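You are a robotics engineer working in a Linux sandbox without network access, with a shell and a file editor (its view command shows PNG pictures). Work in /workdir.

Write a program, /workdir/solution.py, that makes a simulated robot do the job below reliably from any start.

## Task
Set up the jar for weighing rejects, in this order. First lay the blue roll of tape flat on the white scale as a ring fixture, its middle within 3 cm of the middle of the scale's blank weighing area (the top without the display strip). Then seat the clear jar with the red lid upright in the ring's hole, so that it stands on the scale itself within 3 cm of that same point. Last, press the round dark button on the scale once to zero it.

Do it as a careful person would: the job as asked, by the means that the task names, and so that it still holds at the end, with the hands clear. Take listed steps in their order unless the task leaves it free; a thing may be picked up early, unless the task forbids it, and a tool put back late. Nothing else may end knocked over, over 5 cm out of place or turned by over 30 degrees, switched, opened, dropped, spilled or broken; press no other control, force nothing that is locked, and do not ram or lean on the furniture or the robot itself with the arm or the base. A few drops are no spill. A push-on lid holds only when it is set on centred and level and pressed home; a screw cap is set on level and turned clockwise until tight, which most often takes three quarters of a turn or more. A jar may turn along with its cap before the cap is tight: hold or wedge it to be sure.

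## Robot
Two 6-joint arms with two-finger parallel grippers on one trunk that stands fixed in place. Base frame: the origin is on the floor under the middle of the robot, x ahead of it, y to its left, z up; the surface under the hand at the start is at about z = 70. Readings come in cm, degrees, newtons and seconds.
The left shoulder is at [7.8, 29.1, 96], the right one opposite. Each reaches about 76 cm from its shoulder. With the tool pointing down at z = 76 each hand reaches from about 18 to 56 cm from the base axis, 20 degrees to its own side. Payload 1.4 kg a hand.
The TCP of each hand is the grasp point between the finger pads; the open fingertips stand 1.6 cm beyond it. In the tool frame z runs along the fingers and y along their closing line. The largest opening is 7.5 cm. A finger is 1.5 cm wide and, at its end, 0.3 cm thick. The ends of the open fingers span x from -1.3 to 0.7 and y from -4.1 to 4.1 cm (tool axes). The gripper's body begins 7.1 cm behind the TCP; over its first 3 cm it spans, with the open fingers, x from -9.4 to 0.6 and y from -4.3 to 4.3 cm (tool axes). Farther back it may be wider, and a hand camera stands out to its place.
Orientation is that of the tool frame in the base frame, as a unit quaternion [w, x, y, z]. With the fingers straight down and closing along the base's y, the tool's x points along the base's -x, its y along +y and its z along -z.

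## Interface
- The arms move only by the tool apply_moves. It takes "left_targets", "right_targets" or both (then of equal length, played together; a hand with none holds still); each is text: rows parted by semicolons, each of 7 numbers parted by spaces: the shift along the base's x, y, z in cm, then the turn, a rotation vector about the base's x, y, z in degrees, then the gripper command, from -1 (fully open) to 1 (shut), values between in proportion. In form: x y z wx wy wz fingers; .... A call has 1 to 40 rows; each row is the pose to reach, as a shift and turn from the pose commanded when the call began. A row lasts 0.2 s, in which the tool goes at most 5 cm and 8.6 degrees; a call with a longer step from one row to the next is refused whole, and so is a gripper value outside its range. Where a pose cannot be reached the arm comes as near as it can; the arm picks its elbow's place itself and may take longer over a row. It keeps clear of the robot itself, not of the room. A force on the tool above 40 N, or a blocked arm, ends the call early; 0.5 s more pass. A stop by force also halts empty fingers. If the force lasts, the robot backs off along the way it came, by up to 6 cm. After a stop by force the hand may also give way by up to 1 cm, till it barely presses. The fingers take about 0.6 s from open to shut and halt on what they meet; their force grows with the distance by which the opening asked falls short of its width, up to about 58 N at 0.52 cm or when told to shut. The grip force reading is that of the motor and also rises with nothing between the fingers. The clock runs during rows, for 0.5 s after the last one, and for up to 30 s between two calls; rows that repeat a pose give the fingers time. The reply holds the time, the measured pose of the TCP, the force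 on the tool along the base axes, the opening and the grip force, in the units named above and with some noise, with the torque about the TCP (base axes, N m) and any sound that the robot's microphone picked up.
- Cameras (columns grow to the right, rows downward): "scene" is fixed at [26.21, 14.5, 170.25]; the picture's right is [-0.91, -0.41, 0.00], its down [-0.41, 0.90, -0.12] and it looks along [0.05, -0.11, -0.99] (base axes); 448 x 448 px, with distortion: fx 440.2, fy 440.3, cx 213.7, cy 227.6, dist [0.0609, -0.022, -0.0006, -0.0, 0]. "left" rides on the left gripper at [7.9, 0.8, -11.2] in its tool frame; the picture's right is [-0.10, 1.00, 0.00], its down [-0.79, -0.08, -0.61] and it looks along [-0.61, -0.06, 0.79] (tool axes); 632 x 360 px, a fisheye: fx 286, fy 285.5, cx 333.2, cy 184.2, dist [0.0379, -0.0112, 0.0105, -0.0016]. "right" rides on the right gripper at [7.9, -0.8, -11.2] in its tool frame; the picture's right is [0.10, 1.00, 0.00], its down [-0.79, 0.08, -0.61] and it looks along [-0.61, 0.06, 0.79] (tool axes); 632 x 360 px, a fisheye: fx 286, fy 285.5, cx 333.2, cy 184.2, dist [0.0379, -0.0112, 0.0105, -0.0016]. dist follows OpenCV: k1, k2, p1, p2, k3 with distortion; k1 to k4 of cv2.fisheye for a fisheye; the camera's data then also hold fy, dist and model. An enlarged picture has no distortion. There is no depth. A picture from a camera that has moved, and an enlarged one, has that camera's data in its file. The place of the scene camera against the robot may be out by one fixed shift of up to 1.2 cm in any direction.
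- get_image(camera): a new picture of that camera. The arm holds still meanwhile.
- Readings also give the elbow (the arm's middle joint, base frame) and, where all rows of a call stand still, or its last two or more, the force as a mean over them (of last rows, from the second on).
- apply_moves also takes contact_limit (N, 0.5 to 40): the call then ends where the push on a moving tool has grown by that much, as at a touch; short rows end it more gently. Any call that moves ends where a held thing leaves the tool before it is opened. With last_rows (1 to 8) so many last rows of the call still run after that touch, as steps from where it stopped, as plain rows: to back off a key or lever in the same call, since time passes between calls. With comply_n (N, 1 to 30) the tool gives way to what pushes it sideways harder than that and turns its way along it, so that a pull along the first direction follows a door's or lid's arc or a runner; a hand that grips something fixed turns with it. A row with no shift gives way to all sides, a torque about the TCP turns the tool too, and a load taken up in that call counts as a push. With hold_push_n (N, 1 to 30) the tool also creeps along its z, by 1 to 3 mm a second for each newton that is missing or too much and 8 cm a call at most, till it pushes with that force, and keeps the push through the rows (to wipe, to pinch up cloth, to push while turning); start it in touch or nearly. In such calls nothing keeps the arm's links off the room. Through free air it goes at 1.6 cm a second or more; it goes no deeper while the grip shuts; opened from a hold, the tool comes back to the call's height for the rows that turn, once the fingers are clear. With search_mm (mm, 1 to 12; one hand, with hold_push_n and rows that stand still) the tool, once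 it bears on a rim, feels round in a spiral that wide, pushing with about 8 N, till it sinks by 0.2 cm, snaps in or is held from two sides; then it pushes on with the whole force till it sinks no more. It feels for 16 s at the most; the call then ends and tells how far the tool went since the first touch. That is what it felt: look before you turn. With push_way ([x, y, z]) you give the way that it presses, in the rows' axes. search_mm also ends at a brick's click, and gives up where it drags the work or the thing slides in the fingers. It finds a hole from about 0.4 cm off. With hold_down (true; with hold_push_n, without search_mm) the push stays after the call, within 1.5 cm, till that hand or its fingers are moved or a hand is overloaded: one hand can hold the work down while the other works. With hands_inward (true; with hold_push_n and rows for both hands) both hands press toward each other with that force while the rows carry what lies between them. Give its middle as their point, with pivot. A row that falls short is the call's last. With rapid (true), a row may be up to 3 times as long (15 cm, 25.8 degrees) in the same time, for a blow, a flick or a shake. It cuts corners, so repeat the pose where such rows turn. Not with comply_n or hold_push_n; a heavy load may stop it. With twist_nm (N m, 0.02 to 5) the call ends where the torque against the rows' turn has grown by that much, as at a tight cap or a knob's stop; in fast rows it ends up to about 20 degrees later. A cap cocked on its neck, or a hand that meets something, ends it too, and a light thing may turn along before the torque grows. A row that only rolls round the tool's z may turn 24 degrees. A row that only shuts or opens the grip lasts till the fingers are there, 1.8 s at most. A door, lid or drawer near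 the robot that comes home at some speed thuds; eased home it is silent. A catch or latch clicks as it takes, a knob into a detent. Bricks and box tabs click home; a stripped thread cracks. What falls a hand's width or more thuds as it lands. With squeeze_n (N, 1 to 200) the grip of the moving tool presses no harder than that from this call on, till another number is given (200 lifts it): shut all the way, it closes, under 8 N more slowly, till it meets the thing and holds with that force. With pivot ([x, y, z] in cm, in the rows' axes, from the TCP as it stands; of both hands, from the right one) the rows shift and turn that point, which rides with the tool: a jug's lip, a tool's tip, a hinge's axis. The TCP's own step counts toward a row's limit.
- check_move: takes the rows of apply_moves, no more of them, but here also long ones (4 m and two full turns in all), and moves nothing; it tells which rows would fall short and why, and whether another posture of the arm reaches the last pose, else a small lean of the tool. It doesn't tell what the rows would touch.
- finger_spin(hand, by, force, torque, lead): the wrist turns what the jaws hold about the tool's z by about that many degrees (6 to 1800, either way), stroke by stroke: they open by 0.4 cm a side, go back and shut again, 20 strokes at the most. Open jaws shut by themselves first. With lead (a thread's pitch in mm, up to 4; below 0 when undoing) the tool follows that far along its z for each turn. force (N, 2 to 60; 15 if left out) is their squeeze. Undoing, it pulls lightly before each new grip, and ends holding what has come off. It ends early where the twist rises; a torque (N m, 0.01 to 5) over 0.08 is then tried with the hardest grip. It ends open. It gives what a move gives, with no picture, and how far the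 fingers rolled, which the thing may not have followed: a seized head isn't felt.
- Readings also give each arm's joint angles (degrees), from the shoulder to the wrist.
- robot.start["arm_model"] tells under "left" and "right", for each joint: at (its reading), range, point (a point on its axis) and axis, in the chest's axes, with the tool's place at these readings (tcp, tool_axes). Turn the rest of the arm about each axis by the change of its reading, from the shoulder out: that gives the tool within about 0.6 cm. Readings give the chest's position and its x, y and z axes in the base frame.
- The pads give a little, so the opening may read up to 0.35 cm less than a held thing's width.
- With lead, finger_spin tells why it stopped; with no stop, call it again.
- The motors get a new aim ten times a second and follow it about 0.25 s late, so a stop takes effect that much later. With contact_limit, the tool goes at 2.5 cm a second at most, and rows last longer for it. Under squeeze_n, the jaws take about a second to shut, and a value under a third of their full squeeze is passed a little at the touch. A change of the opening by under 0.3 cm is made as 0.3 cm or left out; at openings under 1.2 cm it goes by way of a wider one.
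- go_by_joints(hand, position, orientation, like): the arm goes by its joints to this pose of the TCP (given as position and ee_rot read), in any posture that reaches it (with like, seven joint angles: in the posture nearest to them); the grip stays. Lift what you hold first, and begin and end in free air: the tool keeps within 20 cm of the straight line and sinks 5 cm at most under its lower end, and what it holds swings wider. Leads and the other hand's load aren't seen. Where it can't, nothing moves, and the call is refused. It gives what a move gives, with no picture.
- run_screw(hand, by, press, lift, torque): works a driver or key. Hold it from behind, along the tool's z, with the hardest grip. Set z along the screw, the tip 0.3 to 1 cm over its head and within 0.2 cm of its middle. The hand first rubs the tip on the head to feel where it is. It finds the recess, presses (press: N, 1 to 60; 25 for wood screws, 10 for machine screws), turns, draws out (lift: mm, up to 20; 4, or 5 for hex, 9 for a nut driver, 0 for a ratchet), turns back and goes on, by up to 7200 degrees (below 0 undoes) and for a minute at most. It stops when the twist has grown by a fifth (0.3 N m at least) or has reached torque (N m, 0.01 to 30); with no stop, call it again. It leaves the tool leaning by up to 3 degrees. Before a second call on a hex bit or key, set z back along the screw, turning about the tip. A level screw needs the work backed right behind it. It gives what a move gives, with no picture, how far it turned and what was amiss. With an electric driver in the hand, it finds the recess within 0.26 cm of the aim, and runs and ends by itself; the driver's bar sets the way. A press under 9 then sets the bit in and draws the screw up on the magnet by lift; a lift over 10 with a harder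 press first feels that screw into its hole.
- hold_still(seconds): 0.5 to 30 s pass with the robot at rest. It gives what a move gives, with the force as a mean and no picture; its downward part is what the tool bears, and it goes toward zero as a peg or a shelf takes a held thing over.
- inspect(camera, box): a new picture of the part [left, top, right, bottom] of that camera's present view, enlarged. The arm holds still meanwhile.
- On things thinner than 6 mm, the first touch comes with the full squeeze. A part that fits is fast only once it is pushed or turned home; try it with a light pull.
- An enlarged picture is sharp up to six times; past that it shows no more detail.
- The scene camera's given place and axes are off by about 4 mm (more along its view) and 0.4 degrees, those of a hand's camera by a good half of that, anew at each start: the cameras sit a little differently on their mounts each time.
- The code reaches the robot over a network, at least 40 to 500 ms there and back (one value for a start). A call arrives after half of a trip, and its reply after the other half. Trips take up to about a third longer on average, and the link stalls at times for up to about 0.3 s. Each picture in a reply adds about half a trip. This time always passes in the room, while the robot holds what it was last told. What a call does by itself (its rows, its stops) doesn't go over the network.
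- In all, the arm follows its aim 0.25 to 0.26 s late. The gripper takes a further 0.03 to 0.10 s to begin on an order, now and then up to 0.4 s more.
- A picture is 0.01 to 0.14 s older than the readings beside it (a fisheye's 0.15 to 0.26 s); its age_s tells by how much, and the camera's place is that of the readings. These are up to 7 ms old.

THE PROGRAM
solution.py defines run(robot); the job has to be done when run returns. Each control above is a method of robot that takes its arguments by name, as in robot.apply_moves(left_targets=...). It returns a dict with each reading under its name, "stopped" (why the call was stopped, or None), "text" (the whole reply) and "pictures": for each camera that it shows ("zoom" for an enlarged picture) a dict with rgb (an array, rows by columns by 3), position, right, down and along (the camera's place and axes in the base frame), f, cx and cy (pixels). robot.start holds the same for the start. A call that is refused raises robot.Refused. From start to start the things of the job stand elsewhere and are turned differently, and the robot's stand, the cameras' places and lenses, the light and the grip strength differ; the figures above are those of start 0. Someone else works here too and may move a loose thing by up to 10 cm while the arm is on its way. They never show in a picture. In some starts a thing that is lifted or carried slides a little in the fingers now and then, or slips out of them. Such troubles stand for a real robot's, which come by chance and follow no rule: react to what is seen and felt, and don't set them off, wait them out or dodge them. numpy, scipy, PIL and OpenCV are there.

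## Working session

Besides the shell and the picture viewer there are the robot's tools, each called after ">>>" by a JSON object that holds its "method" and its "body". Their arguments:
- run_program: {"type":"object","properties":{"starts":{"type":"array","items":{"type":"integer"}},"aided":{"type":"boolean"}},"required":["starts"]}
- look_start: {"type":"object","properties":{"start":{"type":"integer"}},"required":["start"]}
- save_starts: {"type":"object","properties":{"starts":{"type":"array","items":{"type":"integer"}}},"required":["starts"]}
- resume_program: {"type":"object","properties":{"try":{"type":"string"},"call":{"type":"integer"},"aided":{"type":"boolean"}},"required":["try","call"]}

Start 0 reads:
time: 0.0
left_position: [29.55, 15.77, 101.67]
left_ee_rot: [0.002, 0.001, 1.0, 0.003]
left_wrist_force: [0.1, 1.3, -0.7]
left_torque: [0.02, 0.0, 0.01]
left_opening: 7.5
left_gripper_force: 0.0
left_joint angles: [27.2, 9.6, 0.0, 85.8, 84.6, 90.4, 27.1]
left_elbow: [11.7, 27.09, 122.0]
right_position: [36.72, -14.4, 92.43]
right_ee_rot: [0.002, -0.002, 1.0, 0.004]
right_wrist_force: [-0.1, -1.1, 0.4]
right_torque: [-0.01, 0.0, 0.01]
right_opening: 7.5
right_gripper_force: 0.0
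right_joint angles: [23.8, 25.4, 0.0, 86.1, 68.2, 89.6, 23.6]
right_elbow: [18.18, -24.61, 119.91]
chest position: [-0.01, 0.01, 95.99]
chest axes: [[1.0, 0.0, 0.0], [0.0, 1.0, 0.0], [0.0, 0.0, 1.0]]
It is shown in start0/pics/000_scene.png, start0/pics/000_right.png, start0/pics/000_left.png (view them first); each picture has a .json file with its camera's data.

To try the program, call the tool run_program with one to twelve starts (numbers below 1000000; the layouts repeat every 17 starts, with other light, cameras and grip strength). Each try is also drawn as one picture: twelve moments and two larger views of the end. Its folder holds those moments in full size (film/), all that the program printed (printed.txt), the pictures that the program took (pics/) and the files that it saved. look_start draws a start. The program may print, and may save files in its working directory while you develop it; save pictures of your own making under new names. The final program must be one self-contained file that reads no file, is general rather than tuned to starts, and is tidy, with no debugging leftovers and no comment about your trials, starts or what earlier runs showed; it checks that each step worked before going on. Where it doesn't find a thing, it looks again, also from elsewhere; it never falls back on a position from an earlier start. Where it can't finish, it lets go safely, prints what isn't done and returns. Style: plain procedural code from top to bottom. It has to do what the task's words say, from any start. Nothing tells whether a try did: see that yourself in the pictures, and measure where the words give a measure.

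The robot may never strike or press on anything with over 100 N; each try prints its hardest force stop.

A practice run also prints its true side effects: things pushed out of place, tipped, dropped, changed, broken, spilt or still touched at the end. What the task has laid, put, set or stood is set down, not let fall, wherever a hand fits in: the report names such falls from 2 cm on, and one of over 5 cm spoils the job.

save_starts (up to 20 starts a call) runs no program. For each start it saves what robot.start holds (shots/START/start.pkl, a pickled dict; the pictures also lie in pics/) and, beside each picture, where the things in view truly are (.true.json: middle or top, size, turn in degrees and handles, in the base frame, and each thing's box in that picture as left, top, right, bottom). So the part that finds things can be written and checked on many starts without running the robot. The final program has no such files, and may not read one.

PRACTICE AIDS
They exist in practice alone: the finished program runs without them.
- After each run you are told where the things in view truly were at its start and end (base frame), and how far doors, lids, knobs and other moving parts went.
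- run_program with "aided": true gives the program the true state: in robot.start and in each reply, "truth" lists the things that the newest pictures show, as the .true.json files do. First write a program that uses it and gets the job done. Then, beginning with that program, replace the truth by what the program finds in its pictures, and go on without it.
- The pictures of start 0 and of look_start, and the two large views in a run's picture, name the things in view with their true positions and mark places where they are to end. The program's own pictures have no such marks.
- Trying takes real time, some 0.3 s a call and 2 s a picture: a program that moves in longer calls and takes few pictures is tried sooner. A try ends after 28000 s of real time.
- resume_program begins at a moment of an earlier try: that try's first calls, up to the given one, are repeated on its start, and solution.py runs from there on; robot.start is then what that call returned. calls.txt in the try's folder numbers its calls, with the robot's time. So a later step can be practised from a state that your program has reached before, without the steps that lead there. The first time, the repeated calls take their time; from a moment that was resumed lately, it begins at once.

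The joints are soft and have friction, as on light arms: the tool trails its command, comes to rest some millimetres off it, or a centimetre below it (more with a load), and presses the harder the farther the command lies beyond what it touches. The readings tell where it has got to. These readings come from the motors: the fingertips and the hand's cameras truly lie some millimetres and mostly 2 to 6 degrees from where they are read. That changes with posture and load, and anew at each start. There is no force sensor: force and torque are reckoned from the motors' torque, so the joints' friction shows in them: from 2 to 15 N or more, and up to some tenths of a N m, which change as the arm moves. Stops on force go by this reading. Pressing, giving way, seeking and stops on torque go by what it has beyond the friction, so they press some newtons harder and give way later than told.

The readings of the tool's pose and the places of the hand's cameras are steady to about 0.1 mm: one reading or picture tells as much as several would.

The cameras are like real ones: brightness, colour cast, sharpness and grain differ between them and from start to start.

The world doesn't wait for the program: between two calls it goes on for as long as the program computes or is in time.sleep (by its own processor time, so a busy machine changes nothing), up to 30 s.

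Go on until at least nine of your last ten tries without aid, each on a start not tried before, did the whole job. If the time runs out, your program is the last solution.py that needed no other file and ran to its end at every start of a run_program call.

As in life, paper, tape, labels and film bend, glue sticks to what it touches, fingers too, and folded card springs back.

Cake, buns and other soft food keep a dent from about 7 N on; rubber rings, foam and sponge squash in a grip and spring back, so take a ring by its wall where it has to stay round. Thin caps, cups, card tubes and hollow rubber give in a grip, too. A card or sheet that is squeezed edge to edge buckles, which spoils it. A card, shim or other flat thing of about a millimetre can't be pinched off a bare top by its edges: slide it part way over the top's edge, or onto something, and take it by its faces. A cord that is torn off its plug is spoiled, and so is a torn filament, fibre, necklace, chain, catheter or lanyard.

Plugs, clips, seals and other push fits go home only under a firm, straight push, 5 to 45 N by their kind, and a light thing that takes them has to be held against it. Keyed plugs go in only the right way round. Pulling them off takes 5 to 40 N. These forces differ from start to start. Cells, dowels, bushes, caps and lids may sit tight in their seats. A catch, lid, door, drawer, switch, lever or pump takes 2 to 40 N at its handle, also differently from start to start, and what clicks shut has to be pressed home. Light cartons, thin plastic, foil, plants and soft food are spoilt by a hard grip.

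```bash
cd /workdir; ls -laR . | head -50; cat start0/pics/*.json; nproc; free -g; python3 -c "import cv2, scipy, numpy; print(cv2.__version__, scipy.__version__, numpy.__version__)"
```

```text
.:
total 16
drwxr-xr-x  4 agent agent 4096 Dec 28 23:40 .
drwxr-xr-x 22 root  root  4096 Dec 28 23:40 ..
drwxr-xr-x  2 agent agent 4096 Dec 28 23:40 pics
drwxr-xr-x  3 agent agent 4096 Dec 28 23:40 start0

./pics:
total 8
drwxr-xr-x 2 agent agent 4096 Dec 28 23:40 .
drwxr-xr-x 4 agent agent 4096 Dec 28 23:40 ..

./start0:
total 12
drwxr-xr-x 3 agent agent 4096 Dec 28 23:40 .
drwxr-xr-x 4 agent agent 4096 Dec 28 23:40 ..
drwxr-xr-x 2 agent agent 4096 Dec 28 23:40 pics

./start0/pics:
total 972
drwxr-xr-x 2 agent agent   4096 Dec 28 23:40 .
drwxr-xr-x 3 agent agent   4096 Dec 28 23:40 ..
-rw-r--r-- 1 agent agent    270 Jan  1  1970 000_left.json
-rw-r--r-- 1 agent agent 359353 Jan  1  1970 000_left.png
-rw-r--r-- 1 agent agent    273 Jan  1  1970 000_right.json
-rw-r--r-- 1 agent agent 333393 Jan  1  1970 000_right.png
-rw-r--r-- 1 agent agent    271 Jan  1  1970 000_scene.json
-rw-r--r-- 1 agent agent 278326 Jan  1  1970 000_scene.png
{"position": [21.6, 16.46, 112.77], "right": [0.099, 0.9951, 0.0056], "down": [0.7862, -0.0817, 0.6125], "along": [0.61, -0.0562, -0.7904], "f": 286.0, "cx": 333.2, "cy": 184.2, "fy": 285.5, "dist": [0.0379, -0.0112, 0.0105, -0.0016], "model": "fisheye", "age_s": 0.164}{"position": [28.81, -15.24, 103.63], "right": [-0.1007, 0.9949, 0.0076], "down": [0.786, 0.0748, 0.6136], "along": [0.6099, 0.0677, -0.7895], "f": 286.0, "cx": 333.2, "cy": 184.2, "fy": 285.5, "dist": [0.0379, -0.0112, 0.0105, -0.0016], "model": "fisheye", "age_s": 0.198}{"position": [26.21, 14.5, 170.25], "right": [-0.9111, -0.4122, 0.0], "down": [-0.4094, 0.9048, -0.1177], "along":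 [0.0485, -0.1072, -0.9931], "f": 440.2, "cx": 213.7, "cy": 227.6, "fy": 440.3, "dist": [0.0609, -0.022, -0.0006, -0.0, 0], "model": "radial", "age_s": 0.02}2
               total        used        free      shared  buff/cache   available
Mem:               3           0           3           0           0           3
Swap:              0           0           0
4.12.0 1.16.1 2.3.5
```

View /workdir/start0/pics/000_scene.png

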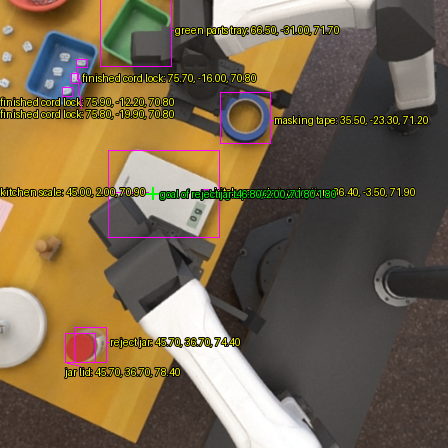

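View /workdir/start0/pics/000_right.png

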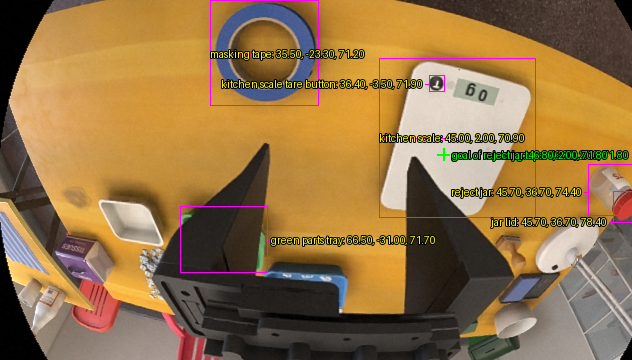

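View /workdir/start0/pics/000_left.png

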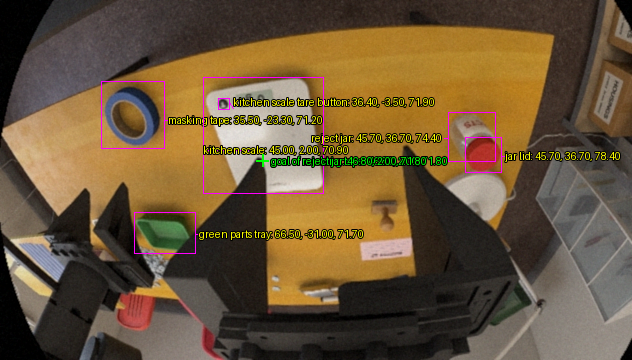

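>>> {"method": "save_starts", "body": {"starts": [0,1,2,3,4,5,6,7,8,9,10,11,12,13,14,15,16]}}

```text
shots/0: start.pkl, pics/000_scene.true.json, pics/000_right.true.json, pics/000_left.true.json
shots/1: start.pkl, pics/000_scene.true.json, pics/000_right.true.json, pics/000_left.true.json
shots/2: start.pkl, pics/000_scene.true.json, pics/000_right.true.json, pics/000_left.true.json
shots/3: start.pkl, pics/000_scene.true.json, pics/000_right.true.json, pics/000_left.true.json
shots/4: start.pkl, pics/000_scene.true.json, pics/000_right.true.json, pics/000_left.true.json
shots/5: start.pkl, pics/000_scene.true.json, pics/000_right.true.json, pics/000_left.true.json
shots/6: start.pkl, pics/000_scene.true.json, pics/000_right.true.json, pics/000_left.true.json
shots/7: start.pkl, pics/000_scene.true.json, pics/000_right.true.json, pics/000_left.true.json
shots/8: start.pkl, pics/000_scene.true.json, pics/000_right.true.json, pics/000_left.true.json
shots/9: start.pkl, pics/000_scene.true.json, pics/000_right.true.json, pics/000_left.true.json
shots/10: start.pkl, pics/000_scene.true.json, pics/000_right.true.json, pics/000_left.true.json
shots/11: start.pkl, pics/000_scene.true.json, pics/000_right.true.json, pics/000_left.true.json
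shots/12: start.pkl, pics/000_scene.true.json, pics/000_right.true.json, pics/000_left.true.json
shots/13: start.pkl, pics/000_scene.true.json, pics/000_right.true.json, pics/000_left.true.json
shots/14: start.pkl, pics/000_scene.true.json, pics/000_right.true.json, pics/000_left.true.json
shots/15: start.pkl, pics/000_scene.true.json, pics/000_right.true.json, pics/000_left.true.json
shots/16: start.pkl, pics/000_scene.true.json, pics/000_right.true.json, pics/000_left.true.json
```

```bash
cd /workdir; ls shots/0 shots/0/pics; cat shots/0/pics/000_scene.true.json; echo; python3 -c "
import pickle, numpy as np
s=pickle.load(open('shots/0/start.pkl','rb'))
for k,v in s.items():
    if k=='pictures':
        for c,p in v.items(): print(c,{a:(b.shape if hasattr(b,'shape') and a=='rgb' else b) for a,b in p.items()})
    else: print(k,':',v)
"
```

```text
shots/0:
pics
start.pkl

shots/0/pics:
000_left.json
000_left.png
000_left.true.json
000_right.json
000_right.png
000_right.true.json
000_scene.json
000_scene.png
000_scene.true.json
{"time_s": 0.0, "things": [{"name": "masking tape", "centre": [35.5, -23.3, 71.2], "size": [11.2, 11.2, 2.5], "yaw": 160.0, "tilt": 0, "foot_top_z": [70.0, 72.5], "box": [220, 92, 270, 143]}, {"name": "kitchen scale pan", "top": [46.8, 2.0, 71.8], "size": [14.6, 14.0], "yaw": -90.0}, {"name": "reject jar", "centre": [45.7, 36.7, 74.4], "size": [6.4, 6.4, 8.8], "yaw": -119.0, "tilt": 0, "foot_top_z": [70.0, 78.8], "box": [74, 327, 106, 362]}, {"name": "kitchen scale tare button", "centre": [36.4, -3.5, 71.9], "handles": [[36.4, -3.5, 72.1]], "moves": "slides", "axis": [0.0, 0.0, -1.0], "now": -0.0, "shut_open": [0.0, 0.2], "box": [202, 189, 210, 197]}, {"name": "kitchen scale", "centre": [45.0, 2.0, 70.9], "size": [17.0, 22.0, 1.8], "yaw": -90.0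, "tilt": 0, "foot_top_z": [70.0, 71.8], "box": [108, 150, 219, 237]}, {"name": "jar lid", "centre": [45.7, 36.7, 78.4], "size": [5.4, 5.4, 1.5], "yaw": -119.0, "tilt": 0, "foot_top_z": [77.6, 79.1], "box": [65, 333, 95, 362]}, {"name": "green parts tray", "centre": [66.5, -31.0, 71.7], "size": [14.0, 11.0, 3.5], "yaw": 84.0, "tilt": 0, "foot_top_z": [70.0, 73.5], "box": [100, -4, 171, 66]}, {"name": "finished cord lock", "centre": [75.7, -16.0, 70.8], "size": [2.4, 1.6, 0.8], "yaw": 109.0, "tilt": 0, "foot_top_z": [70.4, 71.2], "box": [71, 73, 78, 83]}, {"name": "finished cord lock", "centre": [75.9, -12.2, 70.8], "size": [2.4, 1.6, 0.8], "yaw": -132.0, "tilt": 0, "foot_top_z": [70.4, 71.2], "box": [62, 87, 72, 96]}, {"name": "finished cord lock", "centre": [75.8, -19.9, 70.8], "size": [2.4, 1.6, 0.8], "yaw": -167.0, "tilt": 0, "foot_top_z": [70.4, 71.2], "box": [76, 59, 87, 67]}]}
stopped : None
text : time: 0.0
left_position: [29.55, 15.77, 101.67]
left_ee_rot: [0.002, 0.001, 1.0, 0.003]
left_wrist_force: [0.1, 1.3, -0.7]
left_torque: [0.02, 0.0, 0.01]
left_opening: 7.5
left_gripper_force: 0.0
left_joint angles: [27.2, 9.6, 0.0, 85.8, 84.6, 90.4, 27.1]
left_elbow: [11.7, 27.09, 122.0]
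right_position: [36.72, -14.4, 92.43]
right_ee_rot: [0.002, -0.002, 1.0, 0.004]
right_wrist_force: [-0.1, -1.1, 0.4]
right_torque: [-0.01, 0.0, 0.01]
right_opening: 7.5
right_gripper_force: 0.0
right_joint angles: [23.8, 25.4, 0.0, 86.1, 68.2, 89.6, 23.6]
right_elbow: [18.18, -24.61, 119.91]
chest position: [-0.01, 0.01, 95.99]
chest axes: [[1.0, 0.0, 0.0], [0.0, 1.0, 0.0], [0.0, 0.0, 1.0]]
time : 0.0
left_position : [29.55, 15.77, 101.67]
left_ee_rot : [0.002, 0.001, 1.0, 0.003]
left_wrist_force : [0.1, 1.3, -0.7]
left_torque : [0.02, 0.0, 0.01]
left_opening : 7.5
left_gripper_force : 0.0
left_joint angles : [27.2, 9.6, 0.0, 85.8, 84.6, 90.4, 27.1]
left_elbow : [11.7, 27.09, 122.0]
right_position : [36.72, -14.4, 92.43]
right_ee_rot : [0.002, -0.002, 1.0, 0.004]
right_wrist_force : [-0.1, -1.1, 0.4]
right_torque : [-0.01, 0.0, 0.01]
right_opening : 7.5
right_gripper_force : 0.0
right_joint angles : [23.8, 25.4, 0.0, 86.1, 68.2, 89.6, 23.6]
right_elbow : [18.18, -24.61, 119.91]
chest position : [-0.01, 0.01, 95.99]
chest axes : [[1.0, 0.0, 0.0], [0.0, 1.0, 0.0], [0.0, 0.0, 1.0]]
scene {'position': array([ 26.21,  14.5 , 170.25]), 'right': array([-0.9111, -0.4122,  0.    ]), 'down': array([-0.4094,  0.9048, -0.1177]), 'along': array([ 0.0485, -0.1072, -0.9931]), 'f': 440.2, 'cx': 213.7, 'cy': 227.6, 'fy': 440.3, 'dist': array([ 0.0609, -0.022 , -0.0006, -0.    ,  0.    ]), 'model': 'radial', 'age_s': 0.02, 'rgb': (448, 448, 3)}
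right {'position': array([ 28.81, -15.24, 103.63]), 'right': array([-0.1007,  0.9949,  0.0076]), 'down': array([0.786 , 0.0748, 0.6136]), 'along': array([ 0.6099,  0.0677, -0.7895]), 'f': 286.0, 'cx': 333.2, 'cy': 184.2, 'fy': 285.5, 'dist': array([ 0.0379, -0.0112,  0.0105, -0.0016]), 'model': 'fisheye', 'age_s': 0.198, 'rgb': (360, 632, 3)}
left {'position': array([ 21.6 ,  16.46, 112.77]), 'right': array([0.099 , 0.9951, 0.0056]), 'down': array([ 0.7862, -0.0817,  0.6125]), 'along': array([ 0.61  , -0.0562, -0.7904]), 'f': 286.0, 'cx': 333.2, 'cy': 184.2, 'fy': 285.5, 'dist': array([ 0.0379, -0.0112,  0.0105, -0.0016]), 'model': 'fisheye', 'age_s': 0.164, 'rgb': (360, 632, 3)}
arm_model : {'left': {'at': [27.18, 9.62, 0.0, 85.78, 84.61, 90.37, 27.12], 'range': [[-148.0, 173.0], [-88.0, 118.0], [0.0, 0.0], [2.0, 175.0], [-88.0, 88.0], [2.0, 178.0], [-118.0, 118.0]], 'point': [[6.0, 30.0, -4.09], [7.78, 29.08, 0.0], [7.78, 29.08, 0.0], [11.7, 27.07, 26.03], [33.9, 15.67, 29.69], [37.42, 13.87, 22.29], [33.91, 15.69, 18.76]], 'axis': [[0.0, 0.0, -1.0], [0.4568, 0.8896, 0.0], [0.0, 0.0, 0.0], [0.4568, 0.8896, 0.0], [0.4568, 0.8896, 0.0], [0.8896, -0.4568, -0.0002], [-0.0028, -0.0059, 1.0]], 'slides': [False, False, False, False, False, False, False], 'tcp': [29.55, 15.77, 5.65], 'tool_axes': [[-1.0, 0.0012, -0.0028], [0.0011, 1.0, 0.0059], [0.0028, 0.0059, -1.0]]}, 'right': {'at': [23.84, 25.35, 0.0, 86.12, 68.19, 89.64, 23.65], 'range': [[-148.0, 173.0], [-88.0, 118.0], [0.0, 0.0], [2.0, 175.0], [-88.0, 88.0], [2.0, 178.0], [-118.0, 118.0]], 'point': [[6.0, -30.0, -4.09], [7.83, -29.19, 0.0], [7.83, -29.19, 0.0], [18.17, -24.62, 23.86], [41.03, -14.52, 20.47], [44.69, -12.91, 13.09], [41.08, -14.48, 9.54]], 'axis': [[0.0, 0.0, 1.0], [-0.4041, 0.9147, 0.0], [0.0, 0.0, 0.0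], [-0.4041, 0.9147, 0.0], [-0.4041, 0.9147, 0.0], [-0.9147, -0.4041, -0.0057], [0.0027, 0.0081, -1.0]], 'slides': [False, False, False, False, False, False, False], 'tcp': [36.72, -14.39, -3.57], 'tool_axes': [[-1.0, -0.0033, -0.0027], [-0.0033, 1.0, 0.0081], [0.0027, 0.0081, -1.0]]}}
```

```bash
cd /workdir; python3 -c "
import pickle, json, numpy as np, cv2
ims=[]
for i in range(17):
    s=pickle.load(open(f'shots/{i}/start.pkl','rb'))
    th={}
    names=set()
    for c in ['scene','left','right']:
        for t in json.load(open(f'shots/{i}/pics/000_{c}.true.json'))['things']:
            names.add(t['name'])
            th.setdefault(t['name'],t)
    print(i,'L',s['left_position'],'R',s['right_position'], 'cam',s['pictures']['scene']['position'], s['pictures']['scene']['along'], s['pictures']['scene']['f'], s['chest position'])
    for n in ['masking tape','reject jar','jar lid','kitchen scale','kitchen scale pan','kitchen scale tare button']:
        t=th.get(n)
        if t: print('   ',n,t.get('centre',t.get('top')),t.get('size'),t.get('yaw'),t.get('foot_top_z'))
        else: print('   ',n,'NONE')
    print('    others',sorted(names-{'masking tape','reject jar','jar lid','kitchen scale','kitchen scale pan','kitchen scale tare button'}))
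    im=s['pictures']['scene']['rgb'][:,:,::-1].copy()
    cv2.putText(im,str(i),(5,25),0,0.9,(0,255,255),2)
    ims.append(im)
ims.append(np.zeros_like(ims[0]))
for k in range(2):
    m=np.vstack([np.hstack(ims[k*9+r*3:k*9+r*3+3]) for r in range(3)])
    cv2.imwrite(f'pics/scenes{k}.png',m)
"
```

```text
0 L [29.55, 15.77, 101.67] R [36.72, -14.4, 92.43] cam [ 26.21  14.5  170.25] [ 0.0485 -0.1072 -0.9931] 440.2 [-0.01, 0.01, 95.99]
    masking tape [35.5, -23.3, 71.2] [11.2, 11.2, 2.5] 160.0 [70.0, 72.5]
    reject jar [45.7, 36.7, 74.4] [6.4, 6.4, 8.8] -119.0 [70.0, 78.8]
    jar lid [45.7, 36.7, 78.4] [5.4, 5.4, 1.5] -119.0 [77.6, 79.1]
    kitchen scale [45.0, 2.0, 70.9] [17.0, 22.0, 1.8] -90.0 [70.0, 71.8]
    kitchen scale pan [46.8, 2.0, 71.8] [14.6, 14.0] -90.0 None
    kitchen scale tare button [36.4, -3.5, 71.9] None None None
    others ['finished cord lock', 'green parts tray']
1 L [26.68, 6.44, 96.52] R [30.4, -25.05, 99.92] cam [ 60.39  -8.69 163.98] [-0.3707 -0.0786 -0.9254] 488.5 [0.0, 0.0, 95.99]
    masking tape [42.9, -37.7, 71.2] [11.2, 11.2, 2.5] -173.0 [70.0, 72.5]
    reject jar [33.0, 11.0, 74.4] [6.4, 6.4, 8.8] -62.0 [70.0, 78.8]
    jar lid [33.0, 11.0, 78.4] [5.4, 5.4, 1.5] -62.0 [77.6, 79.1]
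    kitchen scale [40.0, -3.0, 70.9] [17.0, 22.0, 1.8] -90.0 [70.0, 71.8]
    kitchen scale pan [41.8, -3.0, 71.8] [14.6, 14.0] -90.0 None
    kitchen scale tare button [31.4, -8.5, 71.9] None None None
    others ['desk lamp', 'green parts tray', 'rubber stamp']
2 L [35.45, 17.62, 93.82] R [35.67, -16.79, 93.68] cam [ 21.83   3.   166.8 ] [ 0.0432 -0.0099 -0.999 ] 493.1 [-0.0, -0.0, 96.0]
    masking tape [33.0, -21.9, 71.2] [11.2, 11.2, 2.5] 0.0 [70.0, 72.5]
    reject jar [32.8, 30.2, 74.4] [6.4, 6.4, 8.8] -146.0 [70.0, 78.8]
    jar lid [32.8, 30.2, 78.4] [5.4, 5.4, 1.5] -146.0 [77.6, 79.1]
    kitchen scale [40.0, 2.0, 70.9] [17.0, 22.0, 1.8] -90.0 [70.0, 71.8]
    kitchen scale pan [41.8, 2.0, 71.8] [14.6, 14.0] -90.0 None
    kitchen scale tare button [31.4, -3.5, 71.9] None None None
    others ['cord lock button', 'desk lamp', 'desk lamp switch', 'finished cord lock', 'green parts tray', 'rubber stamp']
3 L [31.86, 22.93, 100.45] R [34.84, -49.01, 95.0] cam [ 59.36 -28.59 167.16] [-0.2493  0.3015 -0.9203] 477.1 [-0.01, 0.02, 96.01]
    masking tape [47.1, -19.7, 71.2] [11.2, 11.2, 2.5] -45.0 [70.0, 72.5]
    reject jar [44.1, 29.4, 74.4] [6.4, 6.4, 8.8] 178.0 [70.0, 78.8]
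    jar lid [44.1, 29.4, 78.4] [5.4, 5.4, 1.5] 178.0 [77.6, 79.1]
    kitchen scale [45.0, 7.0, 70.9] [17.0, 22.0, 1.8] -90.0 [70.0, 71.8]
    kitchen scale pan [46.8, 7.0, 71.8] [14.6, 14.0] -90.0 None
    kitchen scale tare button [36.4, 1.5, 71.9] None None None
    others ['desk lamp', 'rubber stamp', 'white parts tray']
4 L [36.3, 15.48, 92.38] R [29.85, -14.79, 101.22] cam [ 33.98 -13.59 202.51] [-0.0286  0.0825 -0.9962] 616.7 [-0.01, 0.0, 95.99]
    masking tape [35.0, -25.9, 71.2] [11.2, 11.2, 2.5] 148.0 [70.0, 72.5]
    reject jar [33.3, 26.7, 74.4] [6.4, 6.4, 8.8] -70.0 [70.0, 78.8]
    jar lid [33.3, 26.7, 78.4] [5.4, 5.4, 1.5] -70.0 [77.6, 79.1]
    kitchen scale [45.0, 2.0, 70.9] [17.0, 22.0, 1.8] -90.0 [70.0, 71.8]
    kitchen scale pan [46.8, 2.0, 71.8] [14.6, 14.0] -90.0 None
    kitchen scale tare button [36.4, -3.5, 71.9] None None None
    others ['desk lamp', 'rubber stamp']
5 L [36.16, 16.09, 94.72] R [31.41, -11.18, 97.29] cam [ 10.84   2.   169.06] [ 0.2214  0.0023 -0.9752] 505.1 [0.01, 0.01, 95.98]
    masking tape [34.3, -31.6, 71.2] [11.2, 11.2, 2.5] 151.0 [70.0, 72.5]
    reject jar [30.7, 25.3, 74.4] [6.4, 6.4, 8.8] 100.0 [70.0, 78.8]
    jar lid [30.7, 25.3, 78.4] [5.4, 5.4, 1.5] 100.0 [77.6, 79.1]
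    kitchen scale [45.0, 2.0, 70.9] [17.0, 22.0, 1.8] -90.0 [70.0, 71.8]
    kitchen scale pan [46.8, 2.0, 71.8] [14.6, 14.0] -90.0 None
    kitchen scale tare button [36.4, -3.5, 71.9] None None None
    others ['desk lamp', 'rubber stamp']
6 L [30.78, 13.16, 97.49] R [29.69, -15.37, 97.3] cam [  9.54  16.54 160.07] [ 0.1865 -0.2847 -0.9403] 474.7 [-0.01, 0.02, 96.01]
    masking tape [36.8, -25.7, 71.2] [11.2, 11.2, 2.5] -102.0 [70.0, 72.5]
    reject jar [34.8, 17.0, 74.4] [6.4, 6.4, 8.8] 143.0 [70.0, 78.8]
    jar lid [34.8, 17.0, 78.4] [5.4, 5.4, 1.5] 143.0 [77.6, 79.1]
    kitchen scale [40.0, 2.0, 70.9] [17.0, 22.0, 1.8] -90.0 [70.0, 71.8]
    kitchen scale pan [41.8, 2.0, 71.8] [14.6, 14.0] -90.0 None
    kitchen scale tare button [31.4, -3.5, 71.9] None None None
    others ['desk lamp', 'green parts tray', 'rubber stamp']
7 L [31.25, 12.07, 95.88] R [30.6, -13.08, 98.8] cam [ 13.72 -11.72 159.21] [ 0.0912  0.1394 -0.986 ] 559.6 [-0.0, 0.02, 95.99]
    masking tape [32.3, -19.2, 71.2] [11.2, 11.2, 2.5] -111.0 [70.0, 72.5]
    reject jar [39.7, 16.5, 74.4] [6.4, 6.4, 8.8] 105.0 [70.0, 78.8]
    jar lid [39.7, 16.5, 78.4] [5.4, 5.4, 1.5] 105.0 [77.6, 79.1]
    kitchen scale [40.0, 2.0, 70.9] [17.0, 22.0, 1.8] -90.0 [70.0, 71.8]
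    kitchen scale pan [41.8, 2.0, 71.8] [14.6, 14.0] -90.0 None
    kitchen scale tare button [31.4, -3.5, 71.9] None None None
    others ['desk lamp', 'green parts tray', 'rubber stamp']
8 L [40.07, 28.7, 94.1] R [31.37, -10.93, 97.03] cam [  3.07  14.04 159.09] [ 0.2523 -0.167  -0.9531] 501.0 [0.0, -0.01, 95.99]
    masking tape [35.4, -17.0, 71.2] [11.2, 11.2, 2.5] -87.0 [70.0, 72.5]
    reject jar [36.7, 26.2, 74.4] [6.4, 6.4, 8.8] -6.0 [70.0, 78.8]
    jar lid [36.7, 26.2, 78.4] [5.4, 5.4, 1.5] -6.0 [77.6, 79.1]
    kitchen scale [40.0, 7.0, 70.9] [17.0, 22.0, 1.8] -90.0 [70.0, 71.8]
    kitchen scale pan [41.8, 7.0, 71.8] [14.6, 14.0] -90.0 None
    kitchen scale tare button [31.4, 1.5, 71.9] None None None
    others ['desk lamp', 'desk lamp switch', 'green parts tray', 'index card', 'ink pad', 'rubber stamp']
9 L [33.21, 21.48, 97.91] R [37.53, -11.82, 89.3] cam [ 16.56   1.86 170.76] [ 0.1653  0.0486 -0.985 ] 517.2 [-0.01, 0.0, 96.01]
    masking tape [35.1, -26.8, 71.2] [11.2, 11.2, 2.5] -96.0 [70.0, 72.5]
    reject jar [34.8, 36.5, 74.4] [6.4, 6.4, 8.8] -115.0 [70.0, 78.8]
    jar lid [34.8, 36.5, 78.4] [5.4, 5.4, 1.5] -115.0 [77.6, 79.1]
    kitchen scale [45.0, 7.0, 70.9] [17.0, 22.0, 1.8] -90.0 [70.0, 71.8]
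    kitchen scale pan [46.8, 7.0, 71.8] [14.6, 14.0] -90.0 None
    kitchen scale tare button [36.4, 1.5, 71.9] None None None
    others ['blue parts tray', 'cord lock button', 'desk lamp', 'finished cord lock', 'green parts tray', 'rubber stamp']
10 L [35.33, 17.95, 93.93] R [27.27, -44.7, 98.22] cam [ 62.35  15.78 202.09] [-0.2617 -0.1387 -0.9551] 577.3 [0.02, -0.01, 96.01]
    masking tape [37.1, -16.9, 71.2] [11.2, 11.2, 2.5] 134.0 [70.0, 72.5]
    reject jar [40.7, 31.6, 74.4] [6.4, 6.4, 8.8] -15.0 [70.0, 78.8]
    jar lid [40.7, 31.6, 78.4] [5.4, 5.4, 1.5] -15.0 [77.6, 79.1]
    kitchen scale [45.0, 2.0, 70.9] [17.0, 22.0, 1.8] -90.0 [70.0, 71.8]
    kitchen scale pan [46.8, 2.0, 71.8] [14.6, 14.0] -90.0 None
    kitchen scale tare button [36.4, -3.5, 71.9] None None None
    others ['desk lamp', 'rubber stamp']
11 L [26.98, 5.33, 97.6] R [30.52, -24.96, 97.54] cam [ 68.06 -11.81 197.52] [-0.3691  0.0162 -0.9292] 616.7 [-0.01, 0.0, 96.0]
    masking tape [39.1, -35.3, 71.2] [11.2, 11.2, 2.5] -3.0 [70.0, 72.5]
    reject jar [35.2, 15.1, 74.4] [6.4, 6.4, 8.8] 133.0 [70.0, 78.8]
    jar lid [35.2, 15.1, 78.4] [5.4, 5.4, 1.5] 133.0 [77.6, 79.1]
    kitchen scale [35.0, -3.0, 70.9] [17.0, 22.0, 1.8] -90.0 [70.0, 71.8]
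    kitchen scale pan [36.8, -3.0, 71.8] [14.6, 14.0] -90.0 None
    kitchen scale tare button [26.4, -8.5, 71.9] None None None
    others ['cord lock button', 'desk lamp', 'finished cord lock', 'green parts tray', 'rubber stamp']
12 L [36.41, 15.31, 93.18] R [26.9, -45.71, 96.39] cam [ 53.85   2.97 170.26] [-0.3105 -0.0702 -0.948 ] 361.2 [0.01, 0.0, 95.99]
    masking tape [47.2, -27.7, 71.2] [11.2, 11.2, 2.5] 170.0 [70.0, 72.5]
    reject jar [35.4, 34.2, 74.4] [6.4, 6.4, 8.8] -4.0 [70.0, 78.8]
    jar lid [35.4, 34.2, 78.4] [5.4, 5.4, 1.5] -4.0 [77.6, 79.1]
    kitchen scale [40.0, 2.0, 70.9] [17.0, 22.0, 1.8] -90.0 [70.0, 71.8]
    kitchen scale pan [41.8, 2.0, 71.8] [14.6, 14.0] -90.0 None
    kitchen scale tare button [31.4, -3.5, 71.9] None None None
    others ['desk lamp', 'desk lamp switch', 'index card', 'rubber stamp', 'white parts tray']
13 L [33.86, 20.59, 97.02] R [36.81, -47.31, 88.88] cam [ 30.54  11.04 212.44] [-0.0201 -0.0861 -0.9961] 486.3 [0.01, -0.0, 96.0]
    masking tape [45.8, -17.5, 71.2] [11.2, 11.2, 2.5] 90.0 [70.0, 72.5]
    reject jar [39.1, 40.5, 74.4] [6.4, 6.4, 8.8] 157.0 [70.0, 78.8]
    jar lid [39.1, 40.5, 78.4] [5.4, 5.4, 1.5] 157.0 [77.6, 79.1]
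    kitchen scale [40.0, 7.0, 70.9] [17.0, 22.0, 1.8] -90.0 [70.0, 71.8]
    kitchen scale pan [41.8, 7.0, 71.8] [14.6, 14.0] -90.0 None
    kitchen scale tare button [31.4, 1.5, 71.9] None None None
    others ['cord lock housing', 'cord lock plunger', 'desk lamp', 'green parts tray', 'rubber stamp', 'white parts tray']
14 L [34.77, 18.9, 91.62] R [28.36, -43.73, 96.55] cam [ 36.54   2.89 209.15] [-0.0881  0.0171 -0.996 ] 591.1 [-0.01, 0.01, 96.01]
    masking tape [39.2, -24.5, 71.2] [11.2, 11.2, 2.5] 127.0 [70.0, 72.5]
    reject jar [43.2, 35.2, 74.4] [6.4, 6.4, 8.8] 100.0 [70.0, 78.8]
    jar lid [43.2, 35.2, 78.4] [5.4, 5.4, 1.5] 100.0 [77.6, 79.1]
    kitchen scale [40.0, 7.0, 70.9] [17.0, 22.0, 1.8] -90.0 [70.0, 71.8]
    kitchen scale pan [41.8, 7.0, 71.8] [14.6, 14.0] -90.0 None
    kitchen scale tare button [31.4, 1.5, 71.9] None None None
    others ['desk lamp', 'desk lamp switch', 'rubber stamp', 'white parts tray']
15 L [32.15, 8.62, 96.99] R [36.83, -20.09, 95.21] cam [ 84.9  -16.95 233.44] [-0.3573  0.0773 -0.9308] 616.7 [-0.02, -0.01, 96.0]
    masking tape [31.0, -30.3, 71.2] [11.2, 11.2, 2.5] -98.0 [70.0, 72.5]
    reject jar [27.1, 22.2, 74.4] [6.4, 6.4, 8.8] 151.0 [70.0, 78.8]
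    jar lid [27.1, 22.2, 78.4] [5.4, 5.4, 1.5] 151.0 [77.6, 79.1]
    kitchen scale [40.0, -3.0, 70.9] [17.0, 22.0, 1.8] -90.0 [70.0, 71.8]
    kitchen scale pan [41.8, -3.0, 71.8] [14.6, 14.0] -90.0 None
    kitchen scale tare button [31.4, -8.5, 71.9] None None None
    others ['blue parts tray', 'desk lamp', 'finished cord lock', 'green parts tray', 'rubber stamp']
16 L [31.99, 9.83, 93.84] R [34.17, -19.48, 95.1] cam [ 22.18 -37.38 197.45] [ 0.0151  0.269  -0.963 ] 616.7 [0.01, 0.02, 96.0]
    masking tape [32.2, -29.0, 71.2] [11.2, 11.2, 2.5] -48.0 [70.0, 72.5]
    reject jar [31.8, 18.5, 74.4] [6.4, 6.4, 8.8] -78.0 [70.0, 78.8]
    jar lid [31.8, 18.5, 78.4] [5.4, 5.4, 1.5] -78.0 [77.6, 79.1]
    kitchen scale [40.0, 2.0, 70.9] [17.0, 22.0, 1.8] -90.0 [70.0, 71.8]
    kitchen scale pan [41.8, 2.0, 71.8] [14.6, 14.0] -90.0 None
    kitchen scale tare button [31.4, -3.5, 71.9] None None None
    others ['cord lock button', 'desk lamp', 'finished cord lock', 'green parts tray', 'rubber stamp']
```

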